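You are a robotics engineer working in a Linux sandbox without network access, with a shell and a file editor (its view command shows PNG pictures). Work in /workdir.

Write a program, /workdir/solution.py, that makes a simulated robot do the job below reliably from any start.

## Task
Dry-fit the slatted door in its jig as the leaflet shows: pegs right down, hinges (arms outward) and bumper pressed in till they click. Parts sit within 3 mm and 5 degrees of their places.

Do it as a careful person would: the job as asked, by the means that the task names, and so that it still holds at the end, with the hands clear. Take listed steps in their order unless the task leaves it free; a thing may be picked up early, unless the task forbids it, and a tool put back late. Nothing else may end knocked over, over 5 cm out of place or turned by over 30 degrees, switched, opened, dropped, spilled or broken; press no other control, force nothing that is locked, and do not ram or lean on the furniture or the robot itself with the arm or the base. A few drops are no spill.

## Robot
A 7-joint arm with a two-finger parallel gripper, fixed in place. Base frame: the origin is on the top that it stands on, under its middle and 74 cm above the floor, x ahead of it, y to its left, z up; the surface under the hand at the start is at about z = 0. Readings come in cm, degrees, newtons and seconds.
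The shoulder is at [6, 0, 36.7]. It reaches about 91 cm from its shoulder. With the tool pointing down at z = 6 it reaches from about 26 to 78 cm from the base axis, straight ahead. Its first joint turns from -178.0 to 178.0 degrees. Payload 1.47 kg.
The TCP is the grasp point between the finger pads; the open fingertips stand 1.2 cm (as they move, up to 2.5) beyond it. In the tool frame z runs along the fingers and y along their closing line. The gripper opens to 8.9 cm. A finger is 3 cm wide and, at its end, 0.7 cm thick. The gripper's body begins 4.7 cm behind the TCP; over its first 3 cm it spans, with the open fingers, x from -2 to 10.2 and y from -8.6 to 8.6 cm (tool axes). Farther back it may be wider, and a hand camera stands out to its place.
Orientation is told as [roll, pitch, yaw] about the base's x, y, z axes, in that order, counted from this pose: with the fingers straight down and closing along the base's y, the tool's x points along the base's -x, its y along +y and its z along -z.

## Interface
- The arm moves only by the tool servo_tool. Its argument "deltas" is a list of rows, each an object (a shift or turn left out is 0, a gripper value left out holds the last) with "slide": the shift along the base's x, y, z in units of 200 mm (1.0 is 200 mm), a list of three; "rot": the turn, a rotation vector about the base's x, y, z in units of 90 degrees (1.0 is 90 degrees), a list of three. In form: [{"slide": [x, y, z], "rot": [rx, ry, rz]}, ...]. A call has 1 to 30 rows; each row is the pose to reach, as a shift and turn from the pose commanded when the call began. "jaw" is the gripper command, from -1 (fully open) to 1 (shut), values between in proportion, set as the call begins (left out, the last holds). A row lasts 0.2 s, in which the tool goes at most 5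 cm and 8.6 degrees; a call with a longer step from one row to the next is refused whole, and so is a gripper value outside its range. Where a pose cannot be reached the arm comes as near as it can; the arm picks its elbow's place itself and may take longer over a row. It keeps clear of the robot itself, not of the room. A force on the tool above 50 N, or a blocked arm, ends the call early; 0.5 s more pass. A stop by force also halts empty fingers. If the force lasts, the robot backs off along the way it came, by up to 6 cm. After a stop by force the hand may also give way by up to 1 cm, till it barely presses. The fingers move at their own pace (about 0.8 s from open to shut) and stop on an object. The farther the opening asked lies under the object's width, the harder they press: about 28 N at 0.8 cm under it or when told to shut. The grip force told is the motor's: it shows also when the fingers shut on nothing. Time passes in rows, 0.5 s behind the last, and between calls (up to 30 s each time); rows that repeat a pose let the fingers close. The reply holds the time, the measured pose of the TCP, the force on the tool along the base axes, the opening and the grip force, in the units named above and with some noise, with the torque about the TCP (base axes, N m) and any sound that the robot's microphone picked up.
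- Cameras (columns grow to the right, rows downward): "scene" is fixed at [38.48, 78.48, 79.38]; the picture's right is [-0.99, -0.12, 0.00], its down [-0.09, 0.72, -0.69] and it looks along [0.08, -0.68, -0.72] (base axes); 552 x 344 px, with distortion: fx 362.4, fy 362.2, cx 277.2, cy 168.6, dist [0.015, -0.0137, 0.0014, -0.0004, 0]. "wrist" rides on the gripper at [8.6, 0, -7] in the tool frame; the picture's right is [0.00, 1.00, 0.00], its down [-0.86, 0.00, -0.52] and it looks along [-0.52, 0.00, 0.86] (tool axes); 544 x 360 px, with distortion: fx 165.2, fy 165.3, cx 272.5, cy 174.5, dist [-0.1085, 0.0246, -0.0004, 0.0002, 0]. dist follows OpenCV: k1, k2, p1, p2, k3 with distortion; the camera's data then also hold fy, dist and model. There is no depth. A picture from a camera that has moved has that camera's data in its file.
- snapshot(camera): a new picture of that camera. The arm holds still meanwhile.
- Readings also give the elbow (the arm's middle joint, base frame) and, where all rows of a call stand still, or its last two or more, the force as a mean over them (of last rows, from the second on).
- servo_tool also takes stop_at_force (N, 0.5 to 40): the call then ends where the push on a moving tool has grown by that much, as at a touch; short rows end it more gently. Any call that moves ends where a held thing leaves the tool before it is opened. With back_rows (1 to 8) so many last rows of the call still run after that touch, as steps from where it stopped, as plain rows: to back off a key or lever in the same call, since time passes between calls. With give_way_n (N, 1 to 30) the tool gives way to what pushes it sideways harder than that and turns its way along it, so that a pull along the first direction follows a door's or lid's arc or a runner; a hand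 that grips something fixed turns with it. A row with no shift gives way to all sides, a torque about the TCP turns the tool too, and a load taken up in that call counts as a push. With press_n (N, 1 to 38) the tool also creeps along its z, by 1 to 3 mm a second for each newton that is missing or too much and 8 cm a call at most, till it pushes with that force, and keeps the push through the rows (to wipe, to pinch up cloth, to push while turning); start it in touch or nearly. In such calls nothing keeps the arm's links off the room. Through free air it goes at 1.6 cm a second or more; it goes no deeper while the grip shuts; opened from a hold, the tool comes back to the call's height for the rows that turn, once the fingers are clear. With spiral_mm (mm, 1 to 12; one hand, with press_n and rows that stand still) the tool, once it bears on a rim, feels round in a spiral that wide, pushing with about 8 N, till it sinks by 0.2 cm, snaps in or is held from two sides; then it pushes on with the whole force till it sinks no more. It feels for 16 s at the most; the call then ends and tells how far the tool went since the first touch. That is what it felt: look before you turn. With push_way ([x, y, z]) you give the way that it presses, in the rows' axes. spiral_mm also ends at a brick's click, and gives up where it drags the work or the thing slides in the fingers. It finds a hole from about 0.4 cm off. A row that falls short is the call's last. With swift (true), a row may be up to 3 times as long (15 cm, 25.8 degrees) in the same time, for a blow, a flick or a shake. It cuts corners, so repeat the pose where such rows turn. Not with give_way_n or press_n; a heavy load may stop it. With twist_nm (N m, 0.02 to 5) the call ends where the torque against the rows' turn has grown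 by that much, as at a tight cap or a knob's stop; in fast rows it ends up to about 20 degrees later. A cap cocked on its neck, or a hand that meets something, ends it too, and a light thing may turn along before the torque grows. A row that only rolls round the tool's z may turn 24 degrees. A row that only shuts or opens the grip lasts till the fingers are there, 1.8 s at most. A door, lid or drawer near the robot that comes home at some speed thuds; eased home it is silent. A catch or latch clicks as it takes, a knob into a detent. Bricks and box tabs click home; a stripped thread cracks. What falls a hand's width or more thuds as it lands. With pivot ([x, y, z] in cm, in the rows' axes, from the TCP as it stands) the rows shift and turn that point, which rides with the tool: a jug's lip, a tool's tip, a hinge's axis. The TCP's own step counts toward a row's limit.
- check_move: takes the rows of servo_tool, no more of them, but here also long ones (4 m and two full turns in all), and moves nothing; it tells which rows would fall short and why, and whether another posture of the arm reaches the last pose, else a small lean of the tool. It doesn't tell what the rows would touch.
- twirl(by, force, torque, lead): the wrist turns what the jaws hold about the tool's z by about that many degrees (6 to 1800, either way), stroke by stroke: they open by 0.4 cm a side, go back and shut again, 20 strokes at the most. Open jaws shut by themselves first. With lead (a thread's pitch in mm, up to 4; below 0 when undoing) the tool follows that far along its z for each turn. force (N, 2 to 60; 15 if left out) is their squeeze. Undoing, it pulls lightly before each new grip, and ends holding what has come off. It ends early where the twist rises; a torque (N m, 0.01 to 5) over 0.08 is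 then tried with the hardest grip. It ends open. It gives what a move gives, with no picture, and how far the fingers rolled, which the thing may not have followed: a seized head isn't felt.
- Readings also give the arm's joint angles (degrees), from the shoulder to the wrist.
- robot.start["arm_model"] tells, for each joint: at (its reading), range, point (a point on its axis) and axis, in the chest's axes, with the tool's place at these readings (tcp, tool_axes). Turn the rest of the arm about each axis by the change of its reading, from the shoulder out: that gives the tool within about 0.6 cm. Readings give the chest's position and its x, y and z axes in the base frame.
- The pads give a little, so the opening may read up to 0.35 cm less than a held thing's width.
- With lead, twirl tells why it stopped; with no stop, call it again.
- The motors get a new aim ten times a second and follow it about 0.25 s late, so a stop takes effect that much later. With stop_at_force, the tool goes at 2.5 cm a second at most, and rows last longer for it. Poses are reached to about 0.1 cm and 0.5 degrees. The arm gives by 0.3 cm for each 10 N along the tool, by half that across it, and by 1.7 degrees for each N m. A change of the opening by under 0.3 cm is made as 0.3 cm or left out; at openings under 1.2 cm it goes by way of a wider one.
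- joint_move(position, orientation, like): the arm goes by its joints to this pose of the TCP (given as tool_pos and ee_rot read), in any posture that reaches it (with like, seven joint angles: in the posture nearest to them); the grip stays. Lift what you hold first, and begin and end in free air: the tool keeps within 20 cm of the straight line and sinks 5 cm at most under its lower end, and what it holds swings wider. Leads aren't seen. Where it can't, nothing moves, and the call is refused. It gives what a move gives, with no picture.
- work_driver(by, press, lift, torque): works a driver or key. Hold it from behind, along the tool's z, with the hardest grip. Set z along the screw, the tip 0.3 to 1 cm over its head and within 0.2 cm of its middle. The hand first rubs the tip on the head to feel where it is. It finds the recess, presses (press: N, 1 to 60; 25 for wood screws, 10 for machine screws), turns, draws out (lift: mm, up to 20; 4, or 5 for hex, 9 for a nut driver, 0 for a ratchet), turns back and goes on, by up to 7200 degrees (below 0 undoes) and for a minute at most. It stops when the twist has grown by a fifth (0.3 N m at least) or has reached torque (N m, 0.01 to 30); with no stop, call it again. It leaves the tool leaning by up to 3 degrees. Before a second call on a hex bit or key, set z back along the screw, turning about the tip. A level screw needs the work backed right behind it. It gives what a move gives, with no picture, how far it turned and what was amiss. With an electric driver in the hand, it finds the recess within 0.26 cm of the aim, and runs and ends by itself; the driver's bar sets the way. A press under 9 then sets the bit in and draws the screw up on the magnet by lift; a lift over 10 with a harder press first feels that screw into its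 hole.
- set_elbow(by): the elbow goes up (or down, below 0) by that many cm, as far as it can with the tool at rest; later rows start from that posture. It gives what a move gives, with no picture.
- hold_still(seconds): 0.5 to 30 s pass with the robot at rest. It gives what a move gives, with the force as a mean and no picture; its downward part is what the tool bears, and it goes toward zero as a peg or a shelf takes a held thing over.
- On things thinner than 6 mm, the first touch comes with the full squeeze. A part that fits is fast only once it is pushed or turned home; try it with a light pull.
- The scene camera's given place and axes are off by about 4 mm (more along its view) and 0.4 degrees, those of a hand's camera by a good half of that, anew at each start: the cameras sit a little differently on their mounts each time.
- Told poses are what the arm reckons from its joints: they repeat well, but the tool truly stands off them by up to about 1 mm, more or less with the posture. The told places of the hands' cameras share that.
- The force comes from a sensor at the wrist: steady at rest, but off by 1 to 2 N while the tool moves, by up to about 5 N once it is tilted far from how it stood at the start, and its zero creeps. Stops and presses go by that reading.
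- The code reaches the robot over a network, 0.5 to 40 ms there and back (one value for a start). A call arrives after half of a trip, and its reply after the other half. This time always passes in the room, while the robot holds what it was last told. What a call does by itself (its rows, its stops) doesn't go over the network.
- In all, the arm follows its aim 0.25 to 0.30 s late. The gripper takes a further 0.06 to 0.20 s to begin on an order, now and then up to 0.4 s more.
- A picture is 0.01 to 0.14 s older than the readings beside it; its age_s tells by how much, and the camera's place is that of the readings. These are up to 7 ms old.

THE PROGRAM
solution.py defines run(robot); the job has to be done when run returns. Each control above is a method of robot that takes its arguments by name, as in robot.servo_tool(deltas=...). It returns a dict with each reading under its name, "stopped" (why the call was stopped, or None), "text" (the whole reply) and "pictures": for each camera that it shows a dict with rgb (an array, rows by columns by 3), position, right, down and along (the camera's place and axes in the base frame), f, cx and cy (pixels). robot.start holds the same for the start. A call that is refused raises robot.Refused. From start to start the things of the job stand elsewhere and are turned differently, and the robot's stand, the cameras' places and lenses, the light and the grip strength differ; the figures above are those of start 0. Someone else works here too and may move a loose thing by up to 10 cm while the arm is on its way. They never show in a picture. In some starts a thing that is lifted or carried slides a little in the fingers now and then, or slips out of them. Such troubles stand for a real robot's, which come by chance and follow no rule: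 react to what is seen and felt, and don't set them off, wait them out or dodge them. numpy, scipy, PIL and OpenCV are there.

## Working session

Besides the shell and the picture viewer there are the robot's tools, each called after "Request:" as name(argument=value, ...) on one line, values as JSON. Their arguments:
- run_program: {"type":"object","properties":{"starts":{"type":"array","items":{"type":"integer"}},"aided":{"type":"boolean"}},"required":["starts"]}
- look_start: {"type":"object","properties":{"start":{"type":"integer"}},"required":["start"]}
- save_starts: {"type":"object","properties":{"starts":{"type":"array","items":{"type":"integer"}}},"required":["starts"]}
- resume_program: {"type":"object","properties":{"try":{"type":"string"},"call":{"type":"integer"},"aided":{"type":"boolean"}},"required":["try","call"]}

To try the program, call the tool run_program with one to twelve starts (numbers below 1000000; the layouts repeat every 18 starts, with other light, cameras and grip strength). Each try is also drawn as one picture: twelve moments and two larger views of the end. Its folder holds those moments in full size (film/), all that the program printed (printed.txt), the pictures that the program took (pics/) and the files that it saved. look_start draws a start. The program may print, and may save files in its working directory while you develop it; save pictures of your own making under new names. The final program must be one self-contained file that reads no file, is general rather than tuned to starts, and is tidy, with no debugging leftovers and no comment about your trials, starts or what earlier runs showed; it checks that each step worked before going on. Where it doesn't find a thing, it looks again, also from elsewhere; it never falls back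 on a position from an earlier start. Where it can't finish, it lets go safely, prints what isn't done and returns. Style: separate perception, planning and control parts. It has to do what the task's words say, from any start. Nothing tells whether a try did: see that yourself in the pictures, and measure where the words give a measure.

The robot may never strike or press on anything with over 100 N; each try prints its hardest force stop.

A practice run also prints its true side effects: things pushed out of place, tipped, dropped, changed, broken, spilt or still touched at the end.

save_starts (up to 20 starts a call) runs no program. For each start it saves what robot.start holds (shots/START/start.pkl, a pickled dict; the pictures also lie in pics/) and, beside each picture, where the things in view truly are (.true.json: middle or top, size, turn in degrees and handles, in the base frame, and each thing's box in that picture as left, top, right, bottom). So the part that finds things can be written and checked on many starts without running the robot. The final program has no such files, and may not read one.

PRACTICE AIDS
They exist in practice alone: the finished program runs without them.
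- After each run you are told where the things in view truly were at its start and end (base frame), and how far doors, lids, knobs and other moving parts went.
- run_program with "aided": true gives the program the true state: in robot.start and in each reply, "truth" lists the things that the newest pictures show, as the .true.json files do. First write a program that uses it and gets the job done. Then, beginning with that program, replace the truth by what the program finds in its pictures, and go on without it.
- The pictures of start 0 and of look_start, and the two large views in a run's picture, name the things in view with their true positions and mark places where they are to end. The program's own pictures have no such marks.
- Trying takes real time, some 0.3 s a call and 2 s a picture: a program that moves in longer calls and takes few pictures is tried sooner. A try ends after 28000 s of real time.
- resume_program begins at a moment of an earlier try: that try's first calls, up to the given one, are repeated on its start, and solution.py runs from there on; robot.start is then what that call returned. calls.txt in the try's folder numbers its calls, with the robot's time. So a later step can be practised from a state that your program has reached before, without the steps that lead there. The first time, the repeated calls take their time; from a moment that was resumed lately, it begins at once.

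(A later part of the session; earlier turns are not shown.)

```bash
cd /workdir && cat src/25_search.py && cat t58.py && cat st.py
```

```text
# ======================================================================================
# Perception: searching a stretch of the bench for a shape
# ======================================================================================

UPRIGHT = np.eye(4)
FLAT = spread(1.5, 0.02, 0.03, 4)

# Log ratios red/green and blue/green against neutral grey, and their tolerance.
COLOURS = {"grey": (-0.01, 0.0, 0.07), "fibre": (0.17, -0.24, 0.09), "red": (0.62, -0.07, 0.25),
           "oak": (0.17, -0.28, 0.11), "walnut": (0.27, -0.19, 0.1), "green": (-0.14, -0.09, 0.07),
           "beech": (0.37, -0.52, 0.15), "steel": (0.04, -0.06, 0.11), "black": (0.01, -0.02, 0.15)}


def tint(rgb):
    return np.log((rgb[..., ::2] + 4) / (rgb[..., 1:2] + 4))


def likeness(view, rgb, colour):
    """How well these pixels match a colour, from 0 to 1."""
    *wanted, tolerance = COLOURS[colour]
    match = np.exp(-0.5 * ((tint(rgb) - view.mount.grey - wanted) ** 2).sum(-1) / tolerance ** 2)
    if colour == "black":
        match = match / (1 + (rgb.mean(-1) / max(70, 0.75 * view.brightness)) ** 6)
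    return match


def colours_at(view, points):
    return cv2.remap(view.smooth, view.pixels(points)[None].astype(np.float32), None, cv2.INTER_LINEAR)[0]


def colour_match(body, views, others=()):
    """How well the body's faces show their colours in the views, from 0 to 1."""
    shares = []
    for colour, points in body.shape.paint:
        points, found = apply(body.pose, points), []
        for view in views:
            seen = view.sees(points, [other for other in others if other is not body])
            if seen.any():
                found.append(likeness(view, colours_at(view, points[seen]), colour))
        if found:
            shares.append(np.concatenate(found).mean())
    return float(np.mean(shares)) if shares else 0.0


def stands_out(body, views, others=()):
    """How well colour alone tells the pixels inside a round body's outline from those around it, from 0 to 1."""
    shares, middle = [], apply(body.pose, body.shape.middle)
    for view in views:
        inside, window = np.zeros((2, *view.rgb.shape[:2]), np.uint8)
        for cylinder in body.shape.rounds:
            points = apply(body.pose, Solid(rounds=[cylinder]).skin(0.2))
            points = points[view.sees(points + 0.1 * unit(view.eye - points), others)]
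            if len(points):
                hull = cv2.convexHull(np.round(16 * view.pixels(points)).astype(np.int32))
                cv2.fillConvexPoly(inside, hull, 1, shift=4)
        size = 1.3 * body.shape.radius * view.focal[0] / np.linalg.norm(middle - view.eye)
        cv2.circle(window, np.round(view.pixels(middle)).astype(int).tolist(), int(size), 1, -1)
        window = window * view.clear() > 0
        rgb, labels = view.smooth[window], inside[window].astype(float)
        if 20 < labels.sum() < len(labels) - 20:
            looks = np.c_[np.log(rgb.mean(1) + 8), 3 * tint(rgb)]
            guesses = labels[cKDTree(looks).query(looks, 16)[1][:, 1:]].mean(1)
            shares.append(1 - np.mean((guesses - labels) ** 2) / labels.var())
    return max(0.0, float(np.mean(shares))) if shares else 0.0


def bare_table(spots):
    return np.zeros(spots.shape[:-1])


class Chart:
    """What the views show of a level stretch of the bench besides the known things, as maps at any height."""

    def __init__(self, views, origin, limits, cell, margin, parts=(), fixtures=()):
        self.views, self.origin, self.cell = views, origin, cell
        self.masks = [view.clear(parts, fixtures) for view in views]
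        self.border = int(margin / cell) + 2
        self.xs, self.ys = (np.arange(a - self.border * cell, b + self.border * cell, cell)
                            for a, b in np.reshape(limits, (2, 2)))
        self.layer = max(0.4, 1.5 * cell)
        self._flat, self._maps = {}, {}

    def _flattened(self, level):
        if level not in self._flat:
            grid = apply(self.origin, np.stack(np.broadcast_arrays(self.xs, self.ys[:, None], level * self.layer), -1))
            self._flat[level] = []
            for view, mask in zip(self.views, self.masks):
                pixels = view.pixels(grid).astype(np.float32)
                clear = cv2.remap(mask, pixels, None, cv2.INTER_NEAREST) > 0
                rates = [np.linalg.norm(np.gradient(pixels, axis=k), axis=-1) for k in (0, 1)]
                rate = np.sqrt(rates[0] * rates[1]) + 1e-6
                if clear.any():
                    blur = max(0.1, 0.4 * float(np.percentile(rate[clear], 70)) - 0.4)
                    rgb = cv2.remap(cv2.GaussianBlur(view.smooth, (0, 0), blur), pixels, None, cv2.INTER_LINEAR,
                                    borderMode=cv2.BORDER_REPLICATE)
                    self._flat[level].append((view, rgb, np.minimum(rate, 1), clear * rate))
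        return self._flat[level]

    def _blend(self, level, measure):
        """The views' mean, which counts for less where only one of them shows the place."""
        flat = self._flattened(level)
        weights = [weight for *_, weight in flat] + [np.full((len(self.ys), len(self.xs)), 1e-3)]
        total = np.sum(weights, axis=0) + 0.6 * np.max(weights, axis=0)
        return sum(measure(view, rgb, rate) * weight for view, rgb, rate, weight in flat) / total

    @staticmethod
    def _edge_field(view, rgb, rate):
        dx, dy = (cv2.Sobel(rgb, -1, i, 1 - i, scale=1 / 8) for i in (1, 0))
        light = cv2.GaussianBlur(rgb.mean(2), (0, 0), 2) + 40
        field = ((dx + 1j * dy) ** 2).mean(2) / (light * rate) ** 2
        return field / (np.abs(field) + 0.03 ** 2)

    def map(self, level, what):
        """The map of a colour, or of edges that run in one of twelve directions."""
        if (level, what) not in self._maps:
            if what in COLOURS:
                values = self._blend(level, lambda view, rgb, rate: likeness(view, rgb, what))
            elif what == "edges":
                values = self._blend(level, self._edge_field)
            else:
                values = np.maximum(-(self.map(level, "edges") * np.exp(-2j * np.pi * what / 12)).real, 0)
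            self._maps[level, what] = values.astype(np.complex64 if what == "edges" else np.float32)
        return self._maps[level, what]

    def _mean_at(self, points, kinds, window):
        """For each place in the window, the mean of the maps at these points around it."""
        left, top, width, height = window
        spots = np.round(points / (self.cell, self.cell, self.layer)).astype(int) + (left, top, 0)
        spots = {(*spot, kind) for spot, kind in zip(spots.tolist(), kinds)}
        total = np.zeros((height, width), np.float32)
        for i, j, level, kind in spots:
            total += self.map(level, kind)[j:j + height, i:i + width]
        return total / max(len(spots), 1)

    def _floors(self, ground, slack):
        """The heights to lie on, each with its window and the places in it that are near that height."""
        inner = slice(self.border, -self.border)
        heights = ground(np.stack(np.meshgrid(self.xs[inner], self.ys[inner]), -1))
        for height in np.unique(heights):
            places = cv2.dilate((heights == height).astype(np.uint8), np.ones((2 * int(slack / self.cell) + 1,) * 2))
            left, top, across, down = cv2.boundingRect(places)
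            yield height, (left + self.border, top + self.border, across, down), places[top:top + down, left:left + across]

    def search(self, shape, rests, spins, count, apart, ground=bare_table):
        """The best poses of the shape, lying on the ground in one of the rests, spun by one of the angles."""
        found = []
        for (height, window, places), rest in itertools.product(self._floors(ground, 0.3 * shape.radius), rests):
            points, along, _, telling = shape.edges(apply(inverse(rest), (0, 0, 1e3)))
            along = along @ rest[:3, :3].T
            chosen = np.flatnonzero((np.abs(along[:, 2]) < 0.8) & (telling > 0))[::max(1, len(points) // 200)]
            points, headings = points[chosen], heading(along[chosen].T)
            group = lengthwise(headings, 1)
            for spin in spins[:1] if shape.is_round and abs(rest[2, 2]) > 0.9 else spins:
                pose = turn(Z, spin) @ raised(rest, height)
                ways = np.round((headings + spin) / 15).astype(int) % 12
                edges = [self._mean_at(apply(pose, points[some]), ways[some].tolist(), window) for some in (group, ~group)]
                colours = [self._mean_at(apply(pose, spots), itertools.repeat(colour), window)
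                           for colour, spots in shape.paint]
                score = balanced(*edges) * (0.1 + np.mean(colours, axis=0)) * places
                peaks = np.argwhere((score == cv2.dilate(score, np.ones((7, 7), np.uint8))) & (score > 0.02))
                for j, i in peaks[np.argsort(-score[tuple(peaks.T)])[:count]]:
                    found.append((score[j, i], self.origin @ shift(self.xs[i + window[0]], self.ys[j + window[1]]) @ pose))
        best = []
        for score, pose in sorted(found, key=lambda entry: -entry[0])[:200 * count]:
            if len(best) < count and all(apart(pose, other) for _, other in best):
                best.append((score, pose))
        return best


def find_fixture(shape, views, origin, limits, spins, cell=0.25):
    """The likeliest pose of a flat shape that stands on the table, as a body; None if there is no sign of it."""
    chart = Chart(views, origin, limits, cell, shape.radius)
    found = chart.search(shape, [UPRIGHT], spins, 4, lambda pose, other: shape.apart(pose, other) > 3 * cell)
    bodies = [Body(shape, pose) for _, pose in found]
    for body in bodies:
        fit(body, views, FLAT, (5, 3, 2))
    return max(bodies, key=lambda body: support(body, views) * colour_match(body, views), default=None)


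from st import *
def go(run,call,kind,reaches):
    b,V,F=load(run,call); p=F[0]
    b.parts=[q for q in b.parts if q is not p]
    pt=np.linalg.solve(sum(np.eye(3)-np.outer(d,d) for d in [unit(p.middle-v.eye) for v in V]),sum((np.eye(3)-np.outer(d,d))@v.eye for v,d in [(v,unit(p.middle-v.eye)) for v in V]))
    o=[]
    for r in reaches:
        t=time.time(); f=b.best_near(kind,V,pt,r); o.append(brief(b,f[:2])+' %.0fs'%(time.time()-t))
    print(run,call,' | '.join(o),flush=True); return b,V,f
if sys.argv[1]=='b':
    for c in (517,523,546,569,590,599,622,633,656,679): go('025_start23',c,BUMPERS,(3.5,))
else:
    b,V,f=go('025_start31',183,PEGS,(3.5,14))
    save('a',tile([draw(v,f[:1],b.bodies,s=1,gam=.8) for v in V],2))
    go('025_start31',324,PEGS,(3.5,)); go('025_start23',362,HINGES,(14,))
    for r,c in (('022_start20',523),('022_start20',596),('024',581),('025_start31',569)): go(r,c,BUMPERS,(3.5,14))
from dv import *
def log(*a): print(*a)
def brief(bench, parts): return ' '.join('%.2f(%.1f,%.1f,%.1f T%.0f)' % (c.score, *apply(inverse(bench.jig.pose), c.middle), lean(c.pose[:3, 2])) for c in parts)
def picmap(run):
    calls=[l.split() for l in open(run+'/calls.txt')]
    snaps=[int(c[0]) for c in calls if len(c)>3 and c[3]=='snapshot']
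    files=sorted((f for f in glob.glob(run+'/pics/*.png') if not os.path.basename(f).startswith('000')),key=lambda f:int(os.path.basename(f).split('_')[0]))
    return dict(zip(snaps[-len(files):],files))
def load(run,call):
    run=glob.glob('/workdir/runs/%s*'%run)[0]; pm=picmap(run)
    s=pickle.load(open(run+'/s%04d.pkl'%call,'rb'))
    m=Mount(); m.pose,m.grey=s['mount'],s['grey']
    b=Bench(); b.jig=Body(JIG,s['jig']); b.origin=s['jig']; b.boards=[Body(SLAT_BOARD if k else FRAME_BOARD,p) for k,p in s['boards']]
    K={k.name:k for k in KINDS}
    for n,p,seat,lev in s['parts']:
        q=Part(K[n],p); q.is_level=lev; b.parts.append(q)
        if seat is not None: q.seat=b.seats[seat]; q.seat.part=q
    focus=[next((q for q in b.parts if np.allclose(q.pose,p)),None) or Part(K[n],p) for n,p in s['focus']]
    V=[]
    for v in s['views']:
        w=View(loadpic(pm[v['call']]),m,v['tool'],v['opening']); w.drift=v['drift']; V.append(w)
    return b,V,focus
def rel(b,p): return ps(inverse(b.jig.pose)@(p.pose if hasattr(p,'pose') else p))
```

```bash
cd /workdir && cat src/70_job.py
```

```text
# ======================================================================================
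# Control: handling the parts
# ======================================================================================

SLIDES = [shift(x, 0, z) @ turn(Y, pitch) for x in either_way(0, 0.4) for z in (0, 0.35) for pitch in either_way(0, 6, 12)]


class Hand:
    """Picks parts up, sets them down, and fits them into their seats."""

    def __init__(self, arm, bench, planner, scout):
        self.arm, self.bench, self.planner, self.scout = arm, bench, planner, scout
        self.part = self.grasp = self.held = self.source = None
        self.drift, self.heard = np.eye(4), 0

    def _reckoned(self, tool):
        """The pose to tell the arm so that the tool truly gets there."""
        return inverse(self.drift) @ tool

    def pick(self, move):
        """Takes the part after a last look at it."""
        arm, part, grasp = self.arm, move.part, move.grasp
        part.pose = move.stance
        self.scout.travel(backed(part.pose @ grasp.entry, 5))
        arm.grip(grasp.opening + 1.5 * part.kind.is_small)
        view = self.scout.view()
        shown = self.bench.refit(part, [view])
        log('last look', part.kind.name, '%.2f' % part.score, 'moved %.2f %.1f' % gap(part.pose, move.stance))  #dev
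        snap('last', [view], [part], self.bench)  #dev
        if not shown or part.shape.apart(part.pose, move.stance) > 0.6:
            raise Astray(part)
        self.drift = view.drift
        entry = self._reckoned(part.pose @ grasp.entry)
        if part.kind.is_small:
            arm.grip(grasp.opening)
        if arm.feel(entry, 7, 0.3):
            self._give_up(part, grasp)
        arm.trim(entry)
        arm.grip(0)
        log('gripped %.2f of %.2f' % (arm.opening, grasp.width), arm.force, 'off %.2f %.2f' % gap(arm.pose, entry))  #dev
        askew = 0 if part.is_level or part.shape.is_round else 0.5 * (grasp.opening - grasp.width)
        if not -0.45 < arm.opening - grasp.width < 0.32 + askew:
            arm.grip(grasp.opening)
            self._give_up(part, grasp)
        self.part, self.grasp, self.source, self.heard = part, grasp, part.pose, len(arm.sounds)
        self.held = shift(*(inverse(arm.pose) @ entry)[:3, 3] * (1, 0, 1)) @ grasp.held
        part.pose = self.drift @ arm.pose @ self.held
        arm.line(raised(arm.aim, part.kind.entry + 0.7), 0.6)
        self._still_holding()

    def _give_up(self, part, grasp):
        self.planner.failed_grasps.append(grasp)
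        self.arm.line(backed(self.arm.aim, 5))
        raise Astray(part)

    @property
    def is_holding(self):
        return bool(self.part) and self.arm.opening > self.grasp.width - 0.6

    def _still_holding(self):
        self.part.pose = self.drift @ self.arm.pose @ self.held
        if not self.is_holding:
            raise Setback(f"the {self.part.kind.name} slipped out")

    def measure(self, wary=False):
        """Looks how the part sits in the fingers, and where the hand truly is.
        If the part does not show where it should, or if wary, it may have slid. Returns the view."""
        def trial(held):
            part.pose = tool @ held
            fit(part, [view], belief, (6, 3, 2), self.bench.bodies)
            return support(part, [view], self.bench.bodies), inverse(tool) @ part.pose

        part, view = self.part, self.scout.view()
        self.drift = view.drift
        tool = self.drift @ self.arm.pose
        axes = block_diag(tool[:3, :3], tool[:3, :3])
        belief = axes @ np.diag(1 / np.array([0.08, 0.05, 0.05, *np.radians([0.4, 1.0, 0.4])]) ** 2) @ axes.T
        borne, held = trial(self.held)
        if wary or borne < 1.25 * part.kind.trust and part.kind is not PEGS:
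            pads = shift(z=finger_reach(self.grasp.width) - 0.5)
            best, slid = max((trial(pads @ slide @ inverse(pads) @ self.held) for slide in SLIDES), key=lambda t: t[0])
            log('  slid? %.2f %.2f' % (borne, best), ps(slid @ inverse(self.held)))  #dev
            if best > max(1.3 * borne, 1.1 * part.kind.trust):
                borne, held = best, slid
        part.pose, part.score = tool @ held, borne
        log('in hand %.2f' % borne, ps(held @ inverse(self.held)), 'drift %.2f %.2f' % gap(tool, self.arm.pose), 'jig %.2f' % support(self.bench.jig, [view], self.bench.bodies))  #dev
        snap('held', [view], [part], self.bench)  #dev
        self.held = held
        return view

    def carry(self, target, height):
        """Brings the part to that height over the target."""
        self.part.pose = self.arm.aim @ self.held
        self.scout.travel(raised(target @ inverse(self.held), height), self.part)
        self._still_holding()

    def let_go(self):
        arm, part = self.arm, self.part
        part.pose = self.drift @ arm.pose @ self.held
        arm.grip(self.grasp.opening)
        self.part = None
        arm.line(backed(arm.aim, 2), 0.5)
        arm.line(backed(arm.aim, 3))

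    def lower(self, target, force=5):
        """Lowers the part onto the target. Returns how far above it the part has touched."""
        arm, goal = self.arm, self._reckoned(target @ inverse(self.held))
        height = arm.pose[2, 3] - goal[2, 3]
        arm.line(raised(goal, height - 0.3), 0.5)
        arm.trim(raised(goal, height - 0.3))
        touched = arm.feel(raised(arm.aim, -height - 0.2), force, 0.12)
        self._still_holding()
        log('  lowered', touched, ps(inverse(arm.pose) @ goal), arm.force, arm.reply['torque'])  #dev
        return arm.pose[2, 3] - goal[2, 3]

    def place(self, target, entry=0.0):
        """Brings the part to the target, feeling for the way in from the height entry, and lets go of it.
        Returns whether it did; if the part does not go in, it stays in the hand."""
        arm, part = self.arm, self.part
        play = 0.4 if part.kind.is_small else 0.25
        self.carry(target, entry + 0.9)
        for attempt, width in enumerate((2.5, 4, 6)):
            view = self.measure(wary=attempt > 0)
            amiss = part.score < 0.15 and part.kind is not PEGS
            if entry and (amiss or support(self.bench.jig, [view], self.bench.bodies) < 0.15):
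                break
            above = self.lower(target, 8 if entry else 4)
            if entry and play < above < entry + 1.2:
                above -= arm.press(10, spiral_mm=width)
                self.bench.jig_in_doubt = True
                log('  spiral %.2f' % above, arm.force, str(arm.stopped)[:50])  #dev
                self._still_holding()
            if above < max(play, 0.6 * entry * part.kind.is_small) or not entry:
                self.let_go()
                return True
            arm.line(raised(arm.aim, max(entry + 0.9 - above, 0.8)), 0.5)
        return False

    def put_back(self):
        """Frees the hand. What it still holds goes back to where it came from, or else straight down."""
        if self.is_holding:
            with contextlib.suppress(Setback):
                self.place(self.source)
        if self.is_holding:
            self.arm.feel(raised(self.arm.aim, -self.arm.aim[2, 3]), 5, 0.5)
        if self.part:
            self.let_go()

    def press_in(self, part, seat):
        """Pushes on the part's top with the shut fingertips: a peg right down, the others till they click.
        Returns whether it is home."""
        arm, pose = self.arm, seat.pose(self.bench.jig)
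        tool = self.planner.prod(apply(pose, (-0.1 * (part.kind is HINGES), 0, part.shape.high[2])), arm.aim, part)
        if tool is None:
            raise Setback(f"the {part.kind.name} cannot be pressed")
        tool = self._reckoned(tool)
        if gap(arm.aim, tool)[0] > 8 or gap(arm.aim, tool)[1] > 20:
            self.scout.travel(raised(tool, 3))
        arm.grip(0)
        arm.line(raised(tool, 1.4))
        touched = arm.feel(raised(tool, -0.5), 4, 0.15)
        height = arm.pose[2, 3] - tool[2, 3]
        log('  top at %.2f' % height, touched)  #dev
        if touched and part.kind is PEGS:
            height = arm.push(10 if height < 0.2 else 25) - tool[2, 3]
        elif touched and height < 0.6:
            for force in (45, 48.5):
                seat.clicked = self._has_clicked(seat)
                if not seat.clicked:
                    arm.push(force)
        arm.line(raised(arm.aim, 3))
        seat.clicked = self._has_clicked(seat)
        return touched and (height < 0.3 if part.kind is PEGS else height < 0.6 and seat.clicked)

    def _has_clicked(self, seat):
        """Whether the seat's part has clicked home, going by what was heard since the last pick."""
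        sounds, self.heard = [sound for sound in self.arm.sounds[self.heard:] if sound != "thud"], len(self.arm.sounds)
        return sounds[-1] != "pop" if sounds else seat.clicked

    def draw_nearer(self, part):
        """Draws a part that lies out of reach toward the robot, under the shut fingertips."""
        arm, plan = self.arm, self.planner.drag(part)
        if not plan:
            raise Setback(f"the {part.kind.name} cannot be reached")
        tool, way = plan
        self.scout.travel(backed(tool, 5))
        arm.grip(0)
        arm.line(raised(tool, 1))
        if arm.feel(raised(tool, -0.7), 4, 0.1):
            start = arm.pose
            arm.line(shift(*way) @ arm.aim, 0.8, press_n=6, push_way=[0, 0, -1])
            log('dragged', ps(arm.pose), ps(start), arm.force, arm.stopped)  #dev
            arm.aim = arm.pose
            part.pose = shift(*(arm.pose - start)[:2, 3]) @ part.pose
        arm.line(raised(arm.aim, 4))


class Astray(Setback):
    """A part is not as it was last seen."""

    def __init__(self, part):
        super().__init__(f"the {part.kind.name} is not as it was seen")
        self.part = part


# ======================================================================================
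# The job
# ======================================================================================

class Job:
    def __init__(self, robot):
        self.arm, self.bench = Arm(robot), Bench()
        self.planner = Planner(self.arm.kinematics, self.bench)
        self.scout = Scout(self.arm, self.bench, self.planner)
        self.hand = Hand(self.arm, self.bench, self.planner, self.scout)

    def sees_home(self, part, seat):
        """Looks at the part, from a second side if need be. Returns whether it sits in the seat."""
        bench, views = self.bench, [self.scout.view()]
        for _ in range(2):
            part.is_level = False
            shown = bench.refit(part, views, spread(0.3, 0.15, 1.5, 2))
            if shown:
                bench.level(part, views)
            snap('check', views, [part], self.bench)  #dev
            log('  home?', part.kind.name, '%.2f' % part.score, part.is_level, ps(inverse(seat.pose(bench.jig)) @ part.pose), '%.2f' % part.shape.apart(part.pose, seat.pose(bench.jig)))  #dev
            if shown and seat.holds(part, bench.jig) and (part.is_level or part.kind.is_small) or len(views) > 1:
                break
            views += self.scout.look(part.middle, 14, views)
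        if not shown:
            raise Astray(part)
        return seat.holds(part, bench.jig)

    def finish(self, part, seat):
        """Makes sure that a part in its seat is home, and books it there."""
        if not part.shape.is_round and not self.sees_home(part, seat):
            self.bench.jig_in_doubt = True
            return
        if part.kind.is_small and not self.hand.press_in(part, seat):
            raise Astray(part)
        seat.book(part, self.bench.jig)
        log('DONE', self.bench.seats.index(seat), part.kind.name, self.arm.reply['time'])  #dev
        snap('done', [], [], self.bench)  #dev

    def fit(self, move, seat):
        """Takes a part to its seat. If it does not go in, it is put back, and the seat is looked at."""
        hand, kind = self.hand, seat.kind
        log('MOVE', kind.name, '%.2f' % move.cost, ps(inverse(self.bench.jig.pose) @ move.stance @ move.grasp.entry))  #dev
        hand.pick(move)
        seat.clicked = False
        if hand.place(move.target, kind.entry):
            move.part.pose = move.target
            return self.finish(move.part, seat)
        hand.put_back()
        self.scout.review()
        if self.bench.missing(kind):
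            self.scout.inspect(kind, move.target[:3, 3], 3)
        raise Astray(move.part)

    def make_handy(self, part):
        """Brings a part that cannot be taken to its seat as it lies into a better position."""
        hand, planner = self.hand, self.planner
        if not part.kind.is_small:
            hand.draw_nearer(part)
            self.scout.find_again(part)
            return
        spots = planner.free_spots(part)
        move = planner.stand_up(part, spots) or planner.lay_out(part, spots)
        if not move:
            part.is_vague = True
            raise Setback(f"there is no way to take the {part.kind.name}")
        log('TURN', part.kind.name, '%.2f' % move.cost, ps(inverse(self.bench.jig.pose) @ move.stance @ move.grasp.entry), ps(inverse(self.bench.jig.pose) @ move.target @ inverse(move.grasp.held)))  #dev
        hand.pick(move)
        hand.place(move.target)
        self.scout.find_again(part)

    def advance(self, seat):
        """Does the next thing that filling the seat takes."""
        bench = self.bench
        if bench.jig_in_doubt:
            self.scout.review()
        if not bench.loose(seat.kind):
            self.scout.search(seat.kind)
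        goal = seat.pose(bench.jig)[:3, 3]
        parts = sorted(bench.loose(seat.kind), key=lambda part: np.linalg.norm(part.place - goal))
        if seat.holds(parts[0], bench.jig):
            return self.finish(parts[0], seat)
        for part in parts:
            if part.is_vague:
                return self.scout.find_again(part)
            move = self.planner.into_seat(part, seat)
            if move:
                return self.fit(move, seat)
        self.make_handy(parts[0])

    def recover(self, setback, thoroughly):
        """Frees the hand, and looks for the part that went astray, or for everything."""
        part = getattr(setback, "part", None) or self.hand.part
        self.hand.put_back()
        with contextlib.suppress(Setback):
            if thoroughly:
                self.scout.survey_again()
            elif part in self.bench.parts and not self.scout.find_again(part):
                self.scout.search(part.kind)

    def fill(self, seat):
        setbacks = 0
        for _ in range(14):
            try:
                self.advance(seat)
            except Setback as setback:
                log('SETBACK', setback)  #dev
                setbacks += 1
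                self.recover(setback, setbacks % 4 == 0)
            if seat.part:
                return
        raise Setback(f"a {seat.kind.name} could not be fitted")

    def door_is_whole(self):
        """Looks the door over. A part that no longer shows in its seat counts as loose again."""
        bench, views = self.bench, self.scout.review()
        log('door', ' '.join('%.2f' % (bench.rate(s.part, views) / s.kind.trust) for s in bench.seats if s.part))  #dev
        for seat in bench.seats:
            if not seat.part: continue  #dev
            part, closer = seat.part, []
            if bench.rate(part, views) < 0.7 * seat.kind.trust:
                for _ in range(2):
                    closer += self.scout.look(part.middle, 13, closer)
                log('doubt', bench.seats.index(seat), bench.rate(part, closer))  #dev
                if bench.rate(part, closer) < 0.7 * seat.kind.trust:
                    seat.clear()
                    self.scout.find_again(part)
        if SKIP: return True  #dev
        return all(seat.part for seat in bench.seats)

    def assemble(self):
        for attempt in range(3):
            with contextlib.suppress(Setback if attempt < 2 else ()):
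                self.scout.survey()
                break
        for _ in range(3):
            for seat in self.bench.seats:
                if self.bench.seats.index(seat) in SKIP: continue  #dev
                if not seat.part:
                    self.fill(seat)
            if self.door_is_whole():
                return
        raise Setback("a part does not stay in its seat")

    def run(self):
        try:
            self.assemble()
            print("Done: the door is dry-fitted.")
        except (Setback, self.arm.robot.Refused) as trouble:
            self.hand.put_back()
            undone = ", ".join(seat.kind.name for seat in self.bench.seats if not seat.part)
            print(f"Stopped, since {trouble}. Not done: {undone or 'the last check'}.")
        self.arm.line(raised(self.arm.aim, max(0, 20 - self.arm.aim[2, 3])))


def run(robot):
    Job(robot).run()
```

```bash
cd /workdir && cat src/65_scout.py src/60_arm.py
```

```text
# ======================================================================================
# Control: going about and looking
# ======================================================================================

# Places in the jig's frame to look at, and from how high, for each side of the bench.
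STATIONS = {FRAME_SIDE: [(-24, 3, 22), (-28, -3, 22), (-40, 3, 22), (-42, -3, 22)],
            SLAT_SIDE: [(28, 6, 20), (32, 4, 20), (22, -10, 16), (22, -14, 16), (36, -14, 16), (36, -10, 16)],
            JIG_TOP: [(0, 8, 20), (0, -10, 20), (0, -2, 22)]}


class Scout:
    """Takes the hand about, and keeps the bench up to date with what its camera shows."""

    def __init__(self, arm, bench, planner):
        self.arm, self.bench, self.planner = arm, bench, planner

    def travel(self, goal, part=None):
        """Takes the tool to the goal, clear of everything; part is in the hand."""
        arm, joints = self.arm, self.planner.kinematics.posture(goal)
        if joints is None:
            raise Setback("a pose is out of reach")
        held, grip = part and inverse(arm.aim) @ part.pose, arm.opening
        elbow = self.planner.kinematics.chain(joints)[1][3, 2]
        twisting = max(lean(-end[:3, 2]) for end in (arm.aim, goal)) > 35 and gap(arm.aim, goal)[1] > 25
        for attempt in range(3):
            if twisting or attempt:
                self._swing(goal if attempt < 2 else None)
            if part:
                part.pose = arm.aim @ held
            path = self.planner.path(arm.joints, arm.aim, goal, joints, arm.opening, part)
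            arrived = arm.opening > grip - 0.6 and arm.follow(path, 2.5 if part else 3.5)
            if part and (arm.opening < grip - 0.6 or "left the tool" in str(arm.stopped)):
                raise Setback(f"the {part.kind.name} slipped out")
            if arrived and arm.elbow < elbow - 5:
                arm.raise_elbow()
                log('elbow', arm.joints.round(), joints.round(), arm.elbow, elbow)  #dev
            if arrived and (part or arm.elbow > elbow - 15 and np.abs(arm.joints - joints)[4:].max() < 90):
                return
            log('travel trouble', arrived, arm.stopped, arm.joints.round(), joints.round())  #dev
        raise Setback("the arm did not get there")

    def _swing(self, goal=None):
        """Rises, and goes by the joints into the arm's usual posture: high over the goal, or else over the jig."""
        arm, planner = self.arm, self.planner
        arm.follow(planner.ascent(arm.aim, 24))
        middle = self.bench.at(0, -6, 32)
        ends = [tool_pose(middle, heading(-planner.kinematics.outward(middle)))]
        for end in ends if goal is None else [planner.ascent(goal, 22)[-1], *ends]:
            joints = planner.kinematics.posture(end)
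            if joints is not None and arm.repose(end, joints):
                return
            log('no swing', joints, arm.stopped)  #dev

    def view(self):
        view = self.arm.view()
        register(view, self.bench.landmarks, self.bench.bodies)
        return view

    def look(self, point, height, earlier=(), take=None):
        """A new view of a point, unlike the earlier ones, in a list; empty if there is no way to it."""
        tool = self.planner.lookout(point, height, self.arm.aim, earlier)
        if tool is None:
            return []
        if self.arm.opening < 8:
            self.arm.grip(FULLY_OPEN)
        self.travel(tool)
        return [(take or self.view)()]

    def tour(self, side, take=None):
        views = []
        for x, y, height in STATIONS[side]:
            views += self.look(self.bench.at(x, y, 2), height, views[-1:], take)
        return views

    def find_jig(self):
        """Finds the jig in the scene camera's picture; if the arm is in the way, it moves aside."""
        arm = self.arm
        arm.line(raised(arm.aim, max(0, 36 - arm.aim[2, 3])))
        for swing in (0, 35, -70):
            arm.line(turn(Z, swing) @ arm.aim)
            view = arm.view("scene")
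            jig = find_fixture(JIG, [view], np.eye(4), (-20, 85, -75, 75), np.arange(0, 360, 4), 0.8)
            if jig and support(jig, [view]) > 0.35 and colour_match(jig, [view]) > 0.4:
                self.bench.jig, self.bench.origin = jig, jig.pose
                return
        raise Setback("the jig is not to be seen")

    def survey(self):
        """Finds the jig, the boards and the parts, and how the hand's camera sits and tints."""
        bench, mount, views, sightings = self.bench, self.arm.mounts["wrist"], [], []
        self.find_jig()
        self._swing()
        for _ in range(3):
            views += self.look(bench.at(0, 0, 2), 22, views, self.arm.view)
        for view in views:
            jig = find_fixture(JIG, [view], bench.jig.pose, (-6, 6, -6, 6), np.arange(-4, 5))
            if jig and support(jig, [view]) > 0.45:
                sightings.append((view, bench.jig, measure_edges(view, jig, [], 2)))
        if len(sightings) < 2:
            raise Setback("the jig is not where it seemed")
        calibrate(mount, [bench.jig], sightings, (60, 30, 10, 5, 3, 1, 1))
        pad = apply(bench.jig.pose, patch(-6, 6, -10, 10, 2.6))
        mount.grey = np.median(np.concatenate([tint(colours_at(view, pad[view.sees(pad)])) for view in views]), axis=0)
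        toured = self._find_boards()
        for reach in (4, 2):
            sightings = [(view, body, measure_edges(view, body, bench.bodies, reach))
                         for view in sum(toured.values(), views) for body in bench.landmarks]
            calibrate(mount, bench.landmarks, sightings, (2, 1, 0.7))
        bench.origin = bench.jig.pose
        self._find_parts(toured)

    def review(self):
        """Looks the jig over, in case it has been shifted. Returns the views."""
        views = self.tour(JIG_TOP, self.arm.view)
        self.bench.follow_jig(views)
        return views

    def survey_again(self):
        """Forgets all that is loose and finds it afresh."""
        self.review()
        self._find_parts(self._find_boards())

    def _find_boards(self):
        """Goes over both sides of the jig and finds the boards. Returns the views of each side."""
        bench, boards, toured = self.bench, [], {}
        for side, shape, x in ((SLAT_SIDE, SLAT_BOARD, 30), (FRAME_SIDE, FRAME_BOARD, -32)):
            toured[side] = self.tour(side, self.arm.view)
            board = find_fixture(shape, toured[side], bench.origin, (x - 11, x + 11, -11, 11), np.arange(-12, 13, 2))
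            boards += [board] if board else []
        bench.boards = boards
        return toured

    def _find_parts(self, toured):
        bench = self.bench
        bench.parts = [part for part in bench.parts if part.seat]
        for view in sum(toured.values(), []):
            register(view, bench.landmarks, bench.bodies)
        for kind in KINDS:
            self._take_stock(kind, toured[kind.home], kind.home)
        report(self)  #dev

    def _take_stock(self, kind, views, limits):
        """Adds the missing parts of a kind that the views show plainly; returns the doubtful sightings."""
        bench = self.bench
        bench.adopt(bench.in_sockets(kind, views), views)
        if not bench.missing(kind):
            return []
        found = bench.candidates(kind, views, limits, 5 + bench.missing(kind))
        log('stock', kind.name, brief(bench, found))  #dev
        sure = bench.adopt(found, views, 1.25 if kind.is_small else 1)
        return [part for part in found if part not in sure and part.score > 0.4 * kind.trust]

    def inspect(self, kind, point, *reaches):
        """Looks closely for a part of the kind, within growing reaches of a point; adds and returns it, or None."""
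        bench, views = self.bench, []
        for _ in range(3 if kind.is_small else 2):
            views += self.look(point, 13 if kind.is_small else 20, views)
        for reach in reaches if views else ():
            found = bench.best_near(kind, views, point, reach)
            log('inspect', kind.name, brief(bench, found[:3]))  #dev
            snap(kind.name, views, found[:1], bench)  #dev
            for part in bench.adopt(found[:1], views):
                part.is_vague = kind.is_small and np.linalg.norm((part.middle - point)[:2]) > 6
                return part
        return None

    def find_again(self, part):
        """Forgets where the part was and looks for it around there. Returns it afresh, or None."""
        self.bench.parts.remove(part)
        point = np.minimum(part.middle, (np.inf, np.inf, 5))
        return self.inspect(part.kind, point, *(3.5, 14)[not part.kind.is_small:])

    def search(self, kind):
        """Goes over the whole bench, the kind's own side first, till it has found one more of the kind."""
        for side in sorted(STATIONS, key=lambda side: (side != kind.home, side != JIG_TOP)):
            missing = self.bench.missing(kind)
            doubtful = self._take_stock(kind, self.tour(side), side)
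            if self.bench.missing(kind) < missing:
                return
            for part in doubtful[:4]:
                if self.inspect(kind, part.middle, 3 + 0.3 * kind.shape.radius):
                    return
        raise Setback(f"no {kind.name} is to be seen")


# ======================================================================================
# Control: the arm and the gripper
# ======================================================================================

class Setback(Exception):
    """A step did not work out; the job looks afresh and tries again."""


class Arm:
    """Moves the tool. pose is where it is read to be, aim is where it was last told to be."""

    def __init__(self, robot):
        self.robot, self.kinematics = robot, Kinematics(robot.start)
        self.mounts = {"wrist": Mount(), "scene": Mount()}
        self.sounds = []
        self._read(robot.start)
        self.aim, self.rest = self.pose, self.force
        self.camera, self.pictures = np.eye(4), 0

    def _read(self, reply):
        self.reply, self.stopped = reply, reply["stopped"]
        self.pose = shift(*reply["tool_pos"])
        self.pose[:3, :3] = Rotation.from_euler("xyz", reply["ee_rot"], degrees=True).as_matrix()
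        self.pose = self.pose @ FINGERS_DOWN
        self.joints, self.opening, self.elbow = np.array(reply["joint angles"]), reply["grip_width"], reply["elbow"][2]
        self.force = np.array(reply.get("mean force", reply["contact_force"]))
        self.sounds += re.findall(r"snap|click|pop|thud", " ".join(re.findall(r"heard.*", reply["text"])))

    def view(self, camera="wrist"):
        """A new picture. The hand is in free air meanwhile, so the force then counts as none."""
        picture, self.rest = self.robot.snapshot(camera=camera)["pictures"][camera], self.force
        if camera != "wrist":
            return View(picture, self.mounts[camera])
        self.pictures += 1
        self.camera = moved(self.camera, difference(inverse(self.pose) @ camera_pose(picture), self.camera) / self.pictures)
        self.pose = camera_pose(picture) @ inverse(self.camera)
        return View(picture, self.mounts[camera], self.pose, self.opening)

    def _rows(self, poses):
        steps = [difference(pose, self.aim) for pose in poses]
        return [{"slide": (step[:3] / 20).tolist(), "rot": (step[3:] / (np.pi / 2)).tolist()} for step in steps]

    def _servo(self, poses, **options):
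        """Runs up to 30 rows, and keeps track of the aim that the robot holds. Returns whether they all ran."""
        start = self.aim
        self._read(self.robot.servo_tool(deltas=self._rows(poses), **options))
        self.aim, load = poses[-1], np.linalg.norm(self.force - self.rest)
        trace(options, len(poses), self)  #dev
        ran = not self.stopped and gap(self.pose, self.aim)[0] < 1.6 + 0.05 * load
        if not ran:
            way = unit(poses[-1][:3, 3] - start[:3, 3])
            self.aim = shift(*(way * (way @ (self.pose[:3, 3] - self.aim[:3, 3])))) @ self.aim
        off, askew = gap(self.pose, self.aim)
        if (not ran or load < 3) and (off > 0.3 or askew > 1.2):
            self.aim = self.pose
        elif ran and load < 3:
            step = difference(self.pose, self.aim)
            self.aim = moved(self.aim, 0.6 * np.r_[step[:3] * (off > 0.13), step[3:] * (askew > 0.7)])
        return ran

    def follow(self, waypoints, pace=3.5, **options):
        """Goes through the poses at up to pace cm a row. Returns whether it got to the last."""
        poses, last = [], self.aim
        for waypoint in waypoints:
            distance, angle = gap(waypoint, last)
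            count, step = int(np.ceil(max(distance / pace, angle / 8) - 1e-6)), difference(waypoint, last)
            poses += [moved(last, step * k / count) for k in range(1, count + 1)]
            last = waypoint
        return all(self._servo(poses[k:k + 30], **options) for k in range(0, len(poses), 30))

    def line(self, goal, pace=3.5, **options):
        return self.follow([goal], pace, **options)

    def feel(self, goal, force=4.0, pace=0.1):
        """Goes slowly toward the goal. Returns whether it touched something on the way."""
        return not self.line(goal, pace, stop_at_force=force)

    def trim(self, goal):
        """Takes up what the tool stands off the goal, if that is more than the joints' play."""
        if gap(self.pose, goal)[0] > 0.1:
            self._servo([shift(*0.6 * (goal - self.pose)[:3, 3]) @ self.aim])

    def grip(self, opening):
        self._servo([self.aim], jaw=float(np.clip(1 - 2 * opening / FULLY_OPEN, -1, 1)))

    def press(self, force, rows=5, **options):
        """Pushes straight down with a force. The aim creeps meanwhile, so it is taken up afresh."""
        start = self.pose
        self._servo([self.aim] * rows, press_n=force, push_way=[0, 0, -1], **options)
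        self.aim = self.pose
        return start[2, 3] - self.pose[2, 3]

    def push(self, most):
        """Pushes down harder step by step, till it hears something or reaches the force, and eases off.
        The arm yields outward under the load, so the aim is led inward to keep the push straight.
        Returns the height at which it ended."""
        start, rest, heard = self.aim, self.force, len(self.sounds)
        inward = -unit(self.kinematics.outward(self.pose[:3, 3]))
        for _ in range(30):
            force = self.force - rest
            if force[2] > most or len(self.sounds) > heard:
                break
            down = np.clip(0.04 * (most + 1 - force[2]), 0.05, 0.25)
            if not self._servo([shift(*(down * (0.5 * inward - Z) + 0.015 * force * (1, 1, 0))) @ self.aim]):
                break
            log('    push', (self.pose - start)[:3, 3].round(2), (self.force - rest).round(1), self.reply['torque'], self.sounds[heard:])  #dev
        height = self.pose[2, 3]
        self.line(shift(*(self.pose - start)[:3, 3]) @ start, 0.6)
        return height

    def raise_elbow(self):
        try:
            self._read(self.robot.set_elbow(by=25))
        except self.robot.Refused:
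            pass

    def wait(self, seconds=0.5):
        self._read(self.robot.hold_still(seconds=seconds))

    def repose(self, goal, joints):
        """Goes to the goal by the joints, ending in the given posture. Returns whether it did."""
        angles = Rotation.from_matrix((goal @ FINGERS_DOWN)[:3, :3]).as_euler("xyz", degrees=True)
        try:
            self._read(self.robot.joint_move(position=goal[:3, 3].tolist(), orientation=angles.tolist(),
                                             like=joints.tolist()))
        except self.robot.Refused:
            return False
        arrived = not self.stopped and gap(self.pose, goal)[0] < 0.5
        self.aim = goal if arrived else self.pose
        return arrived
```

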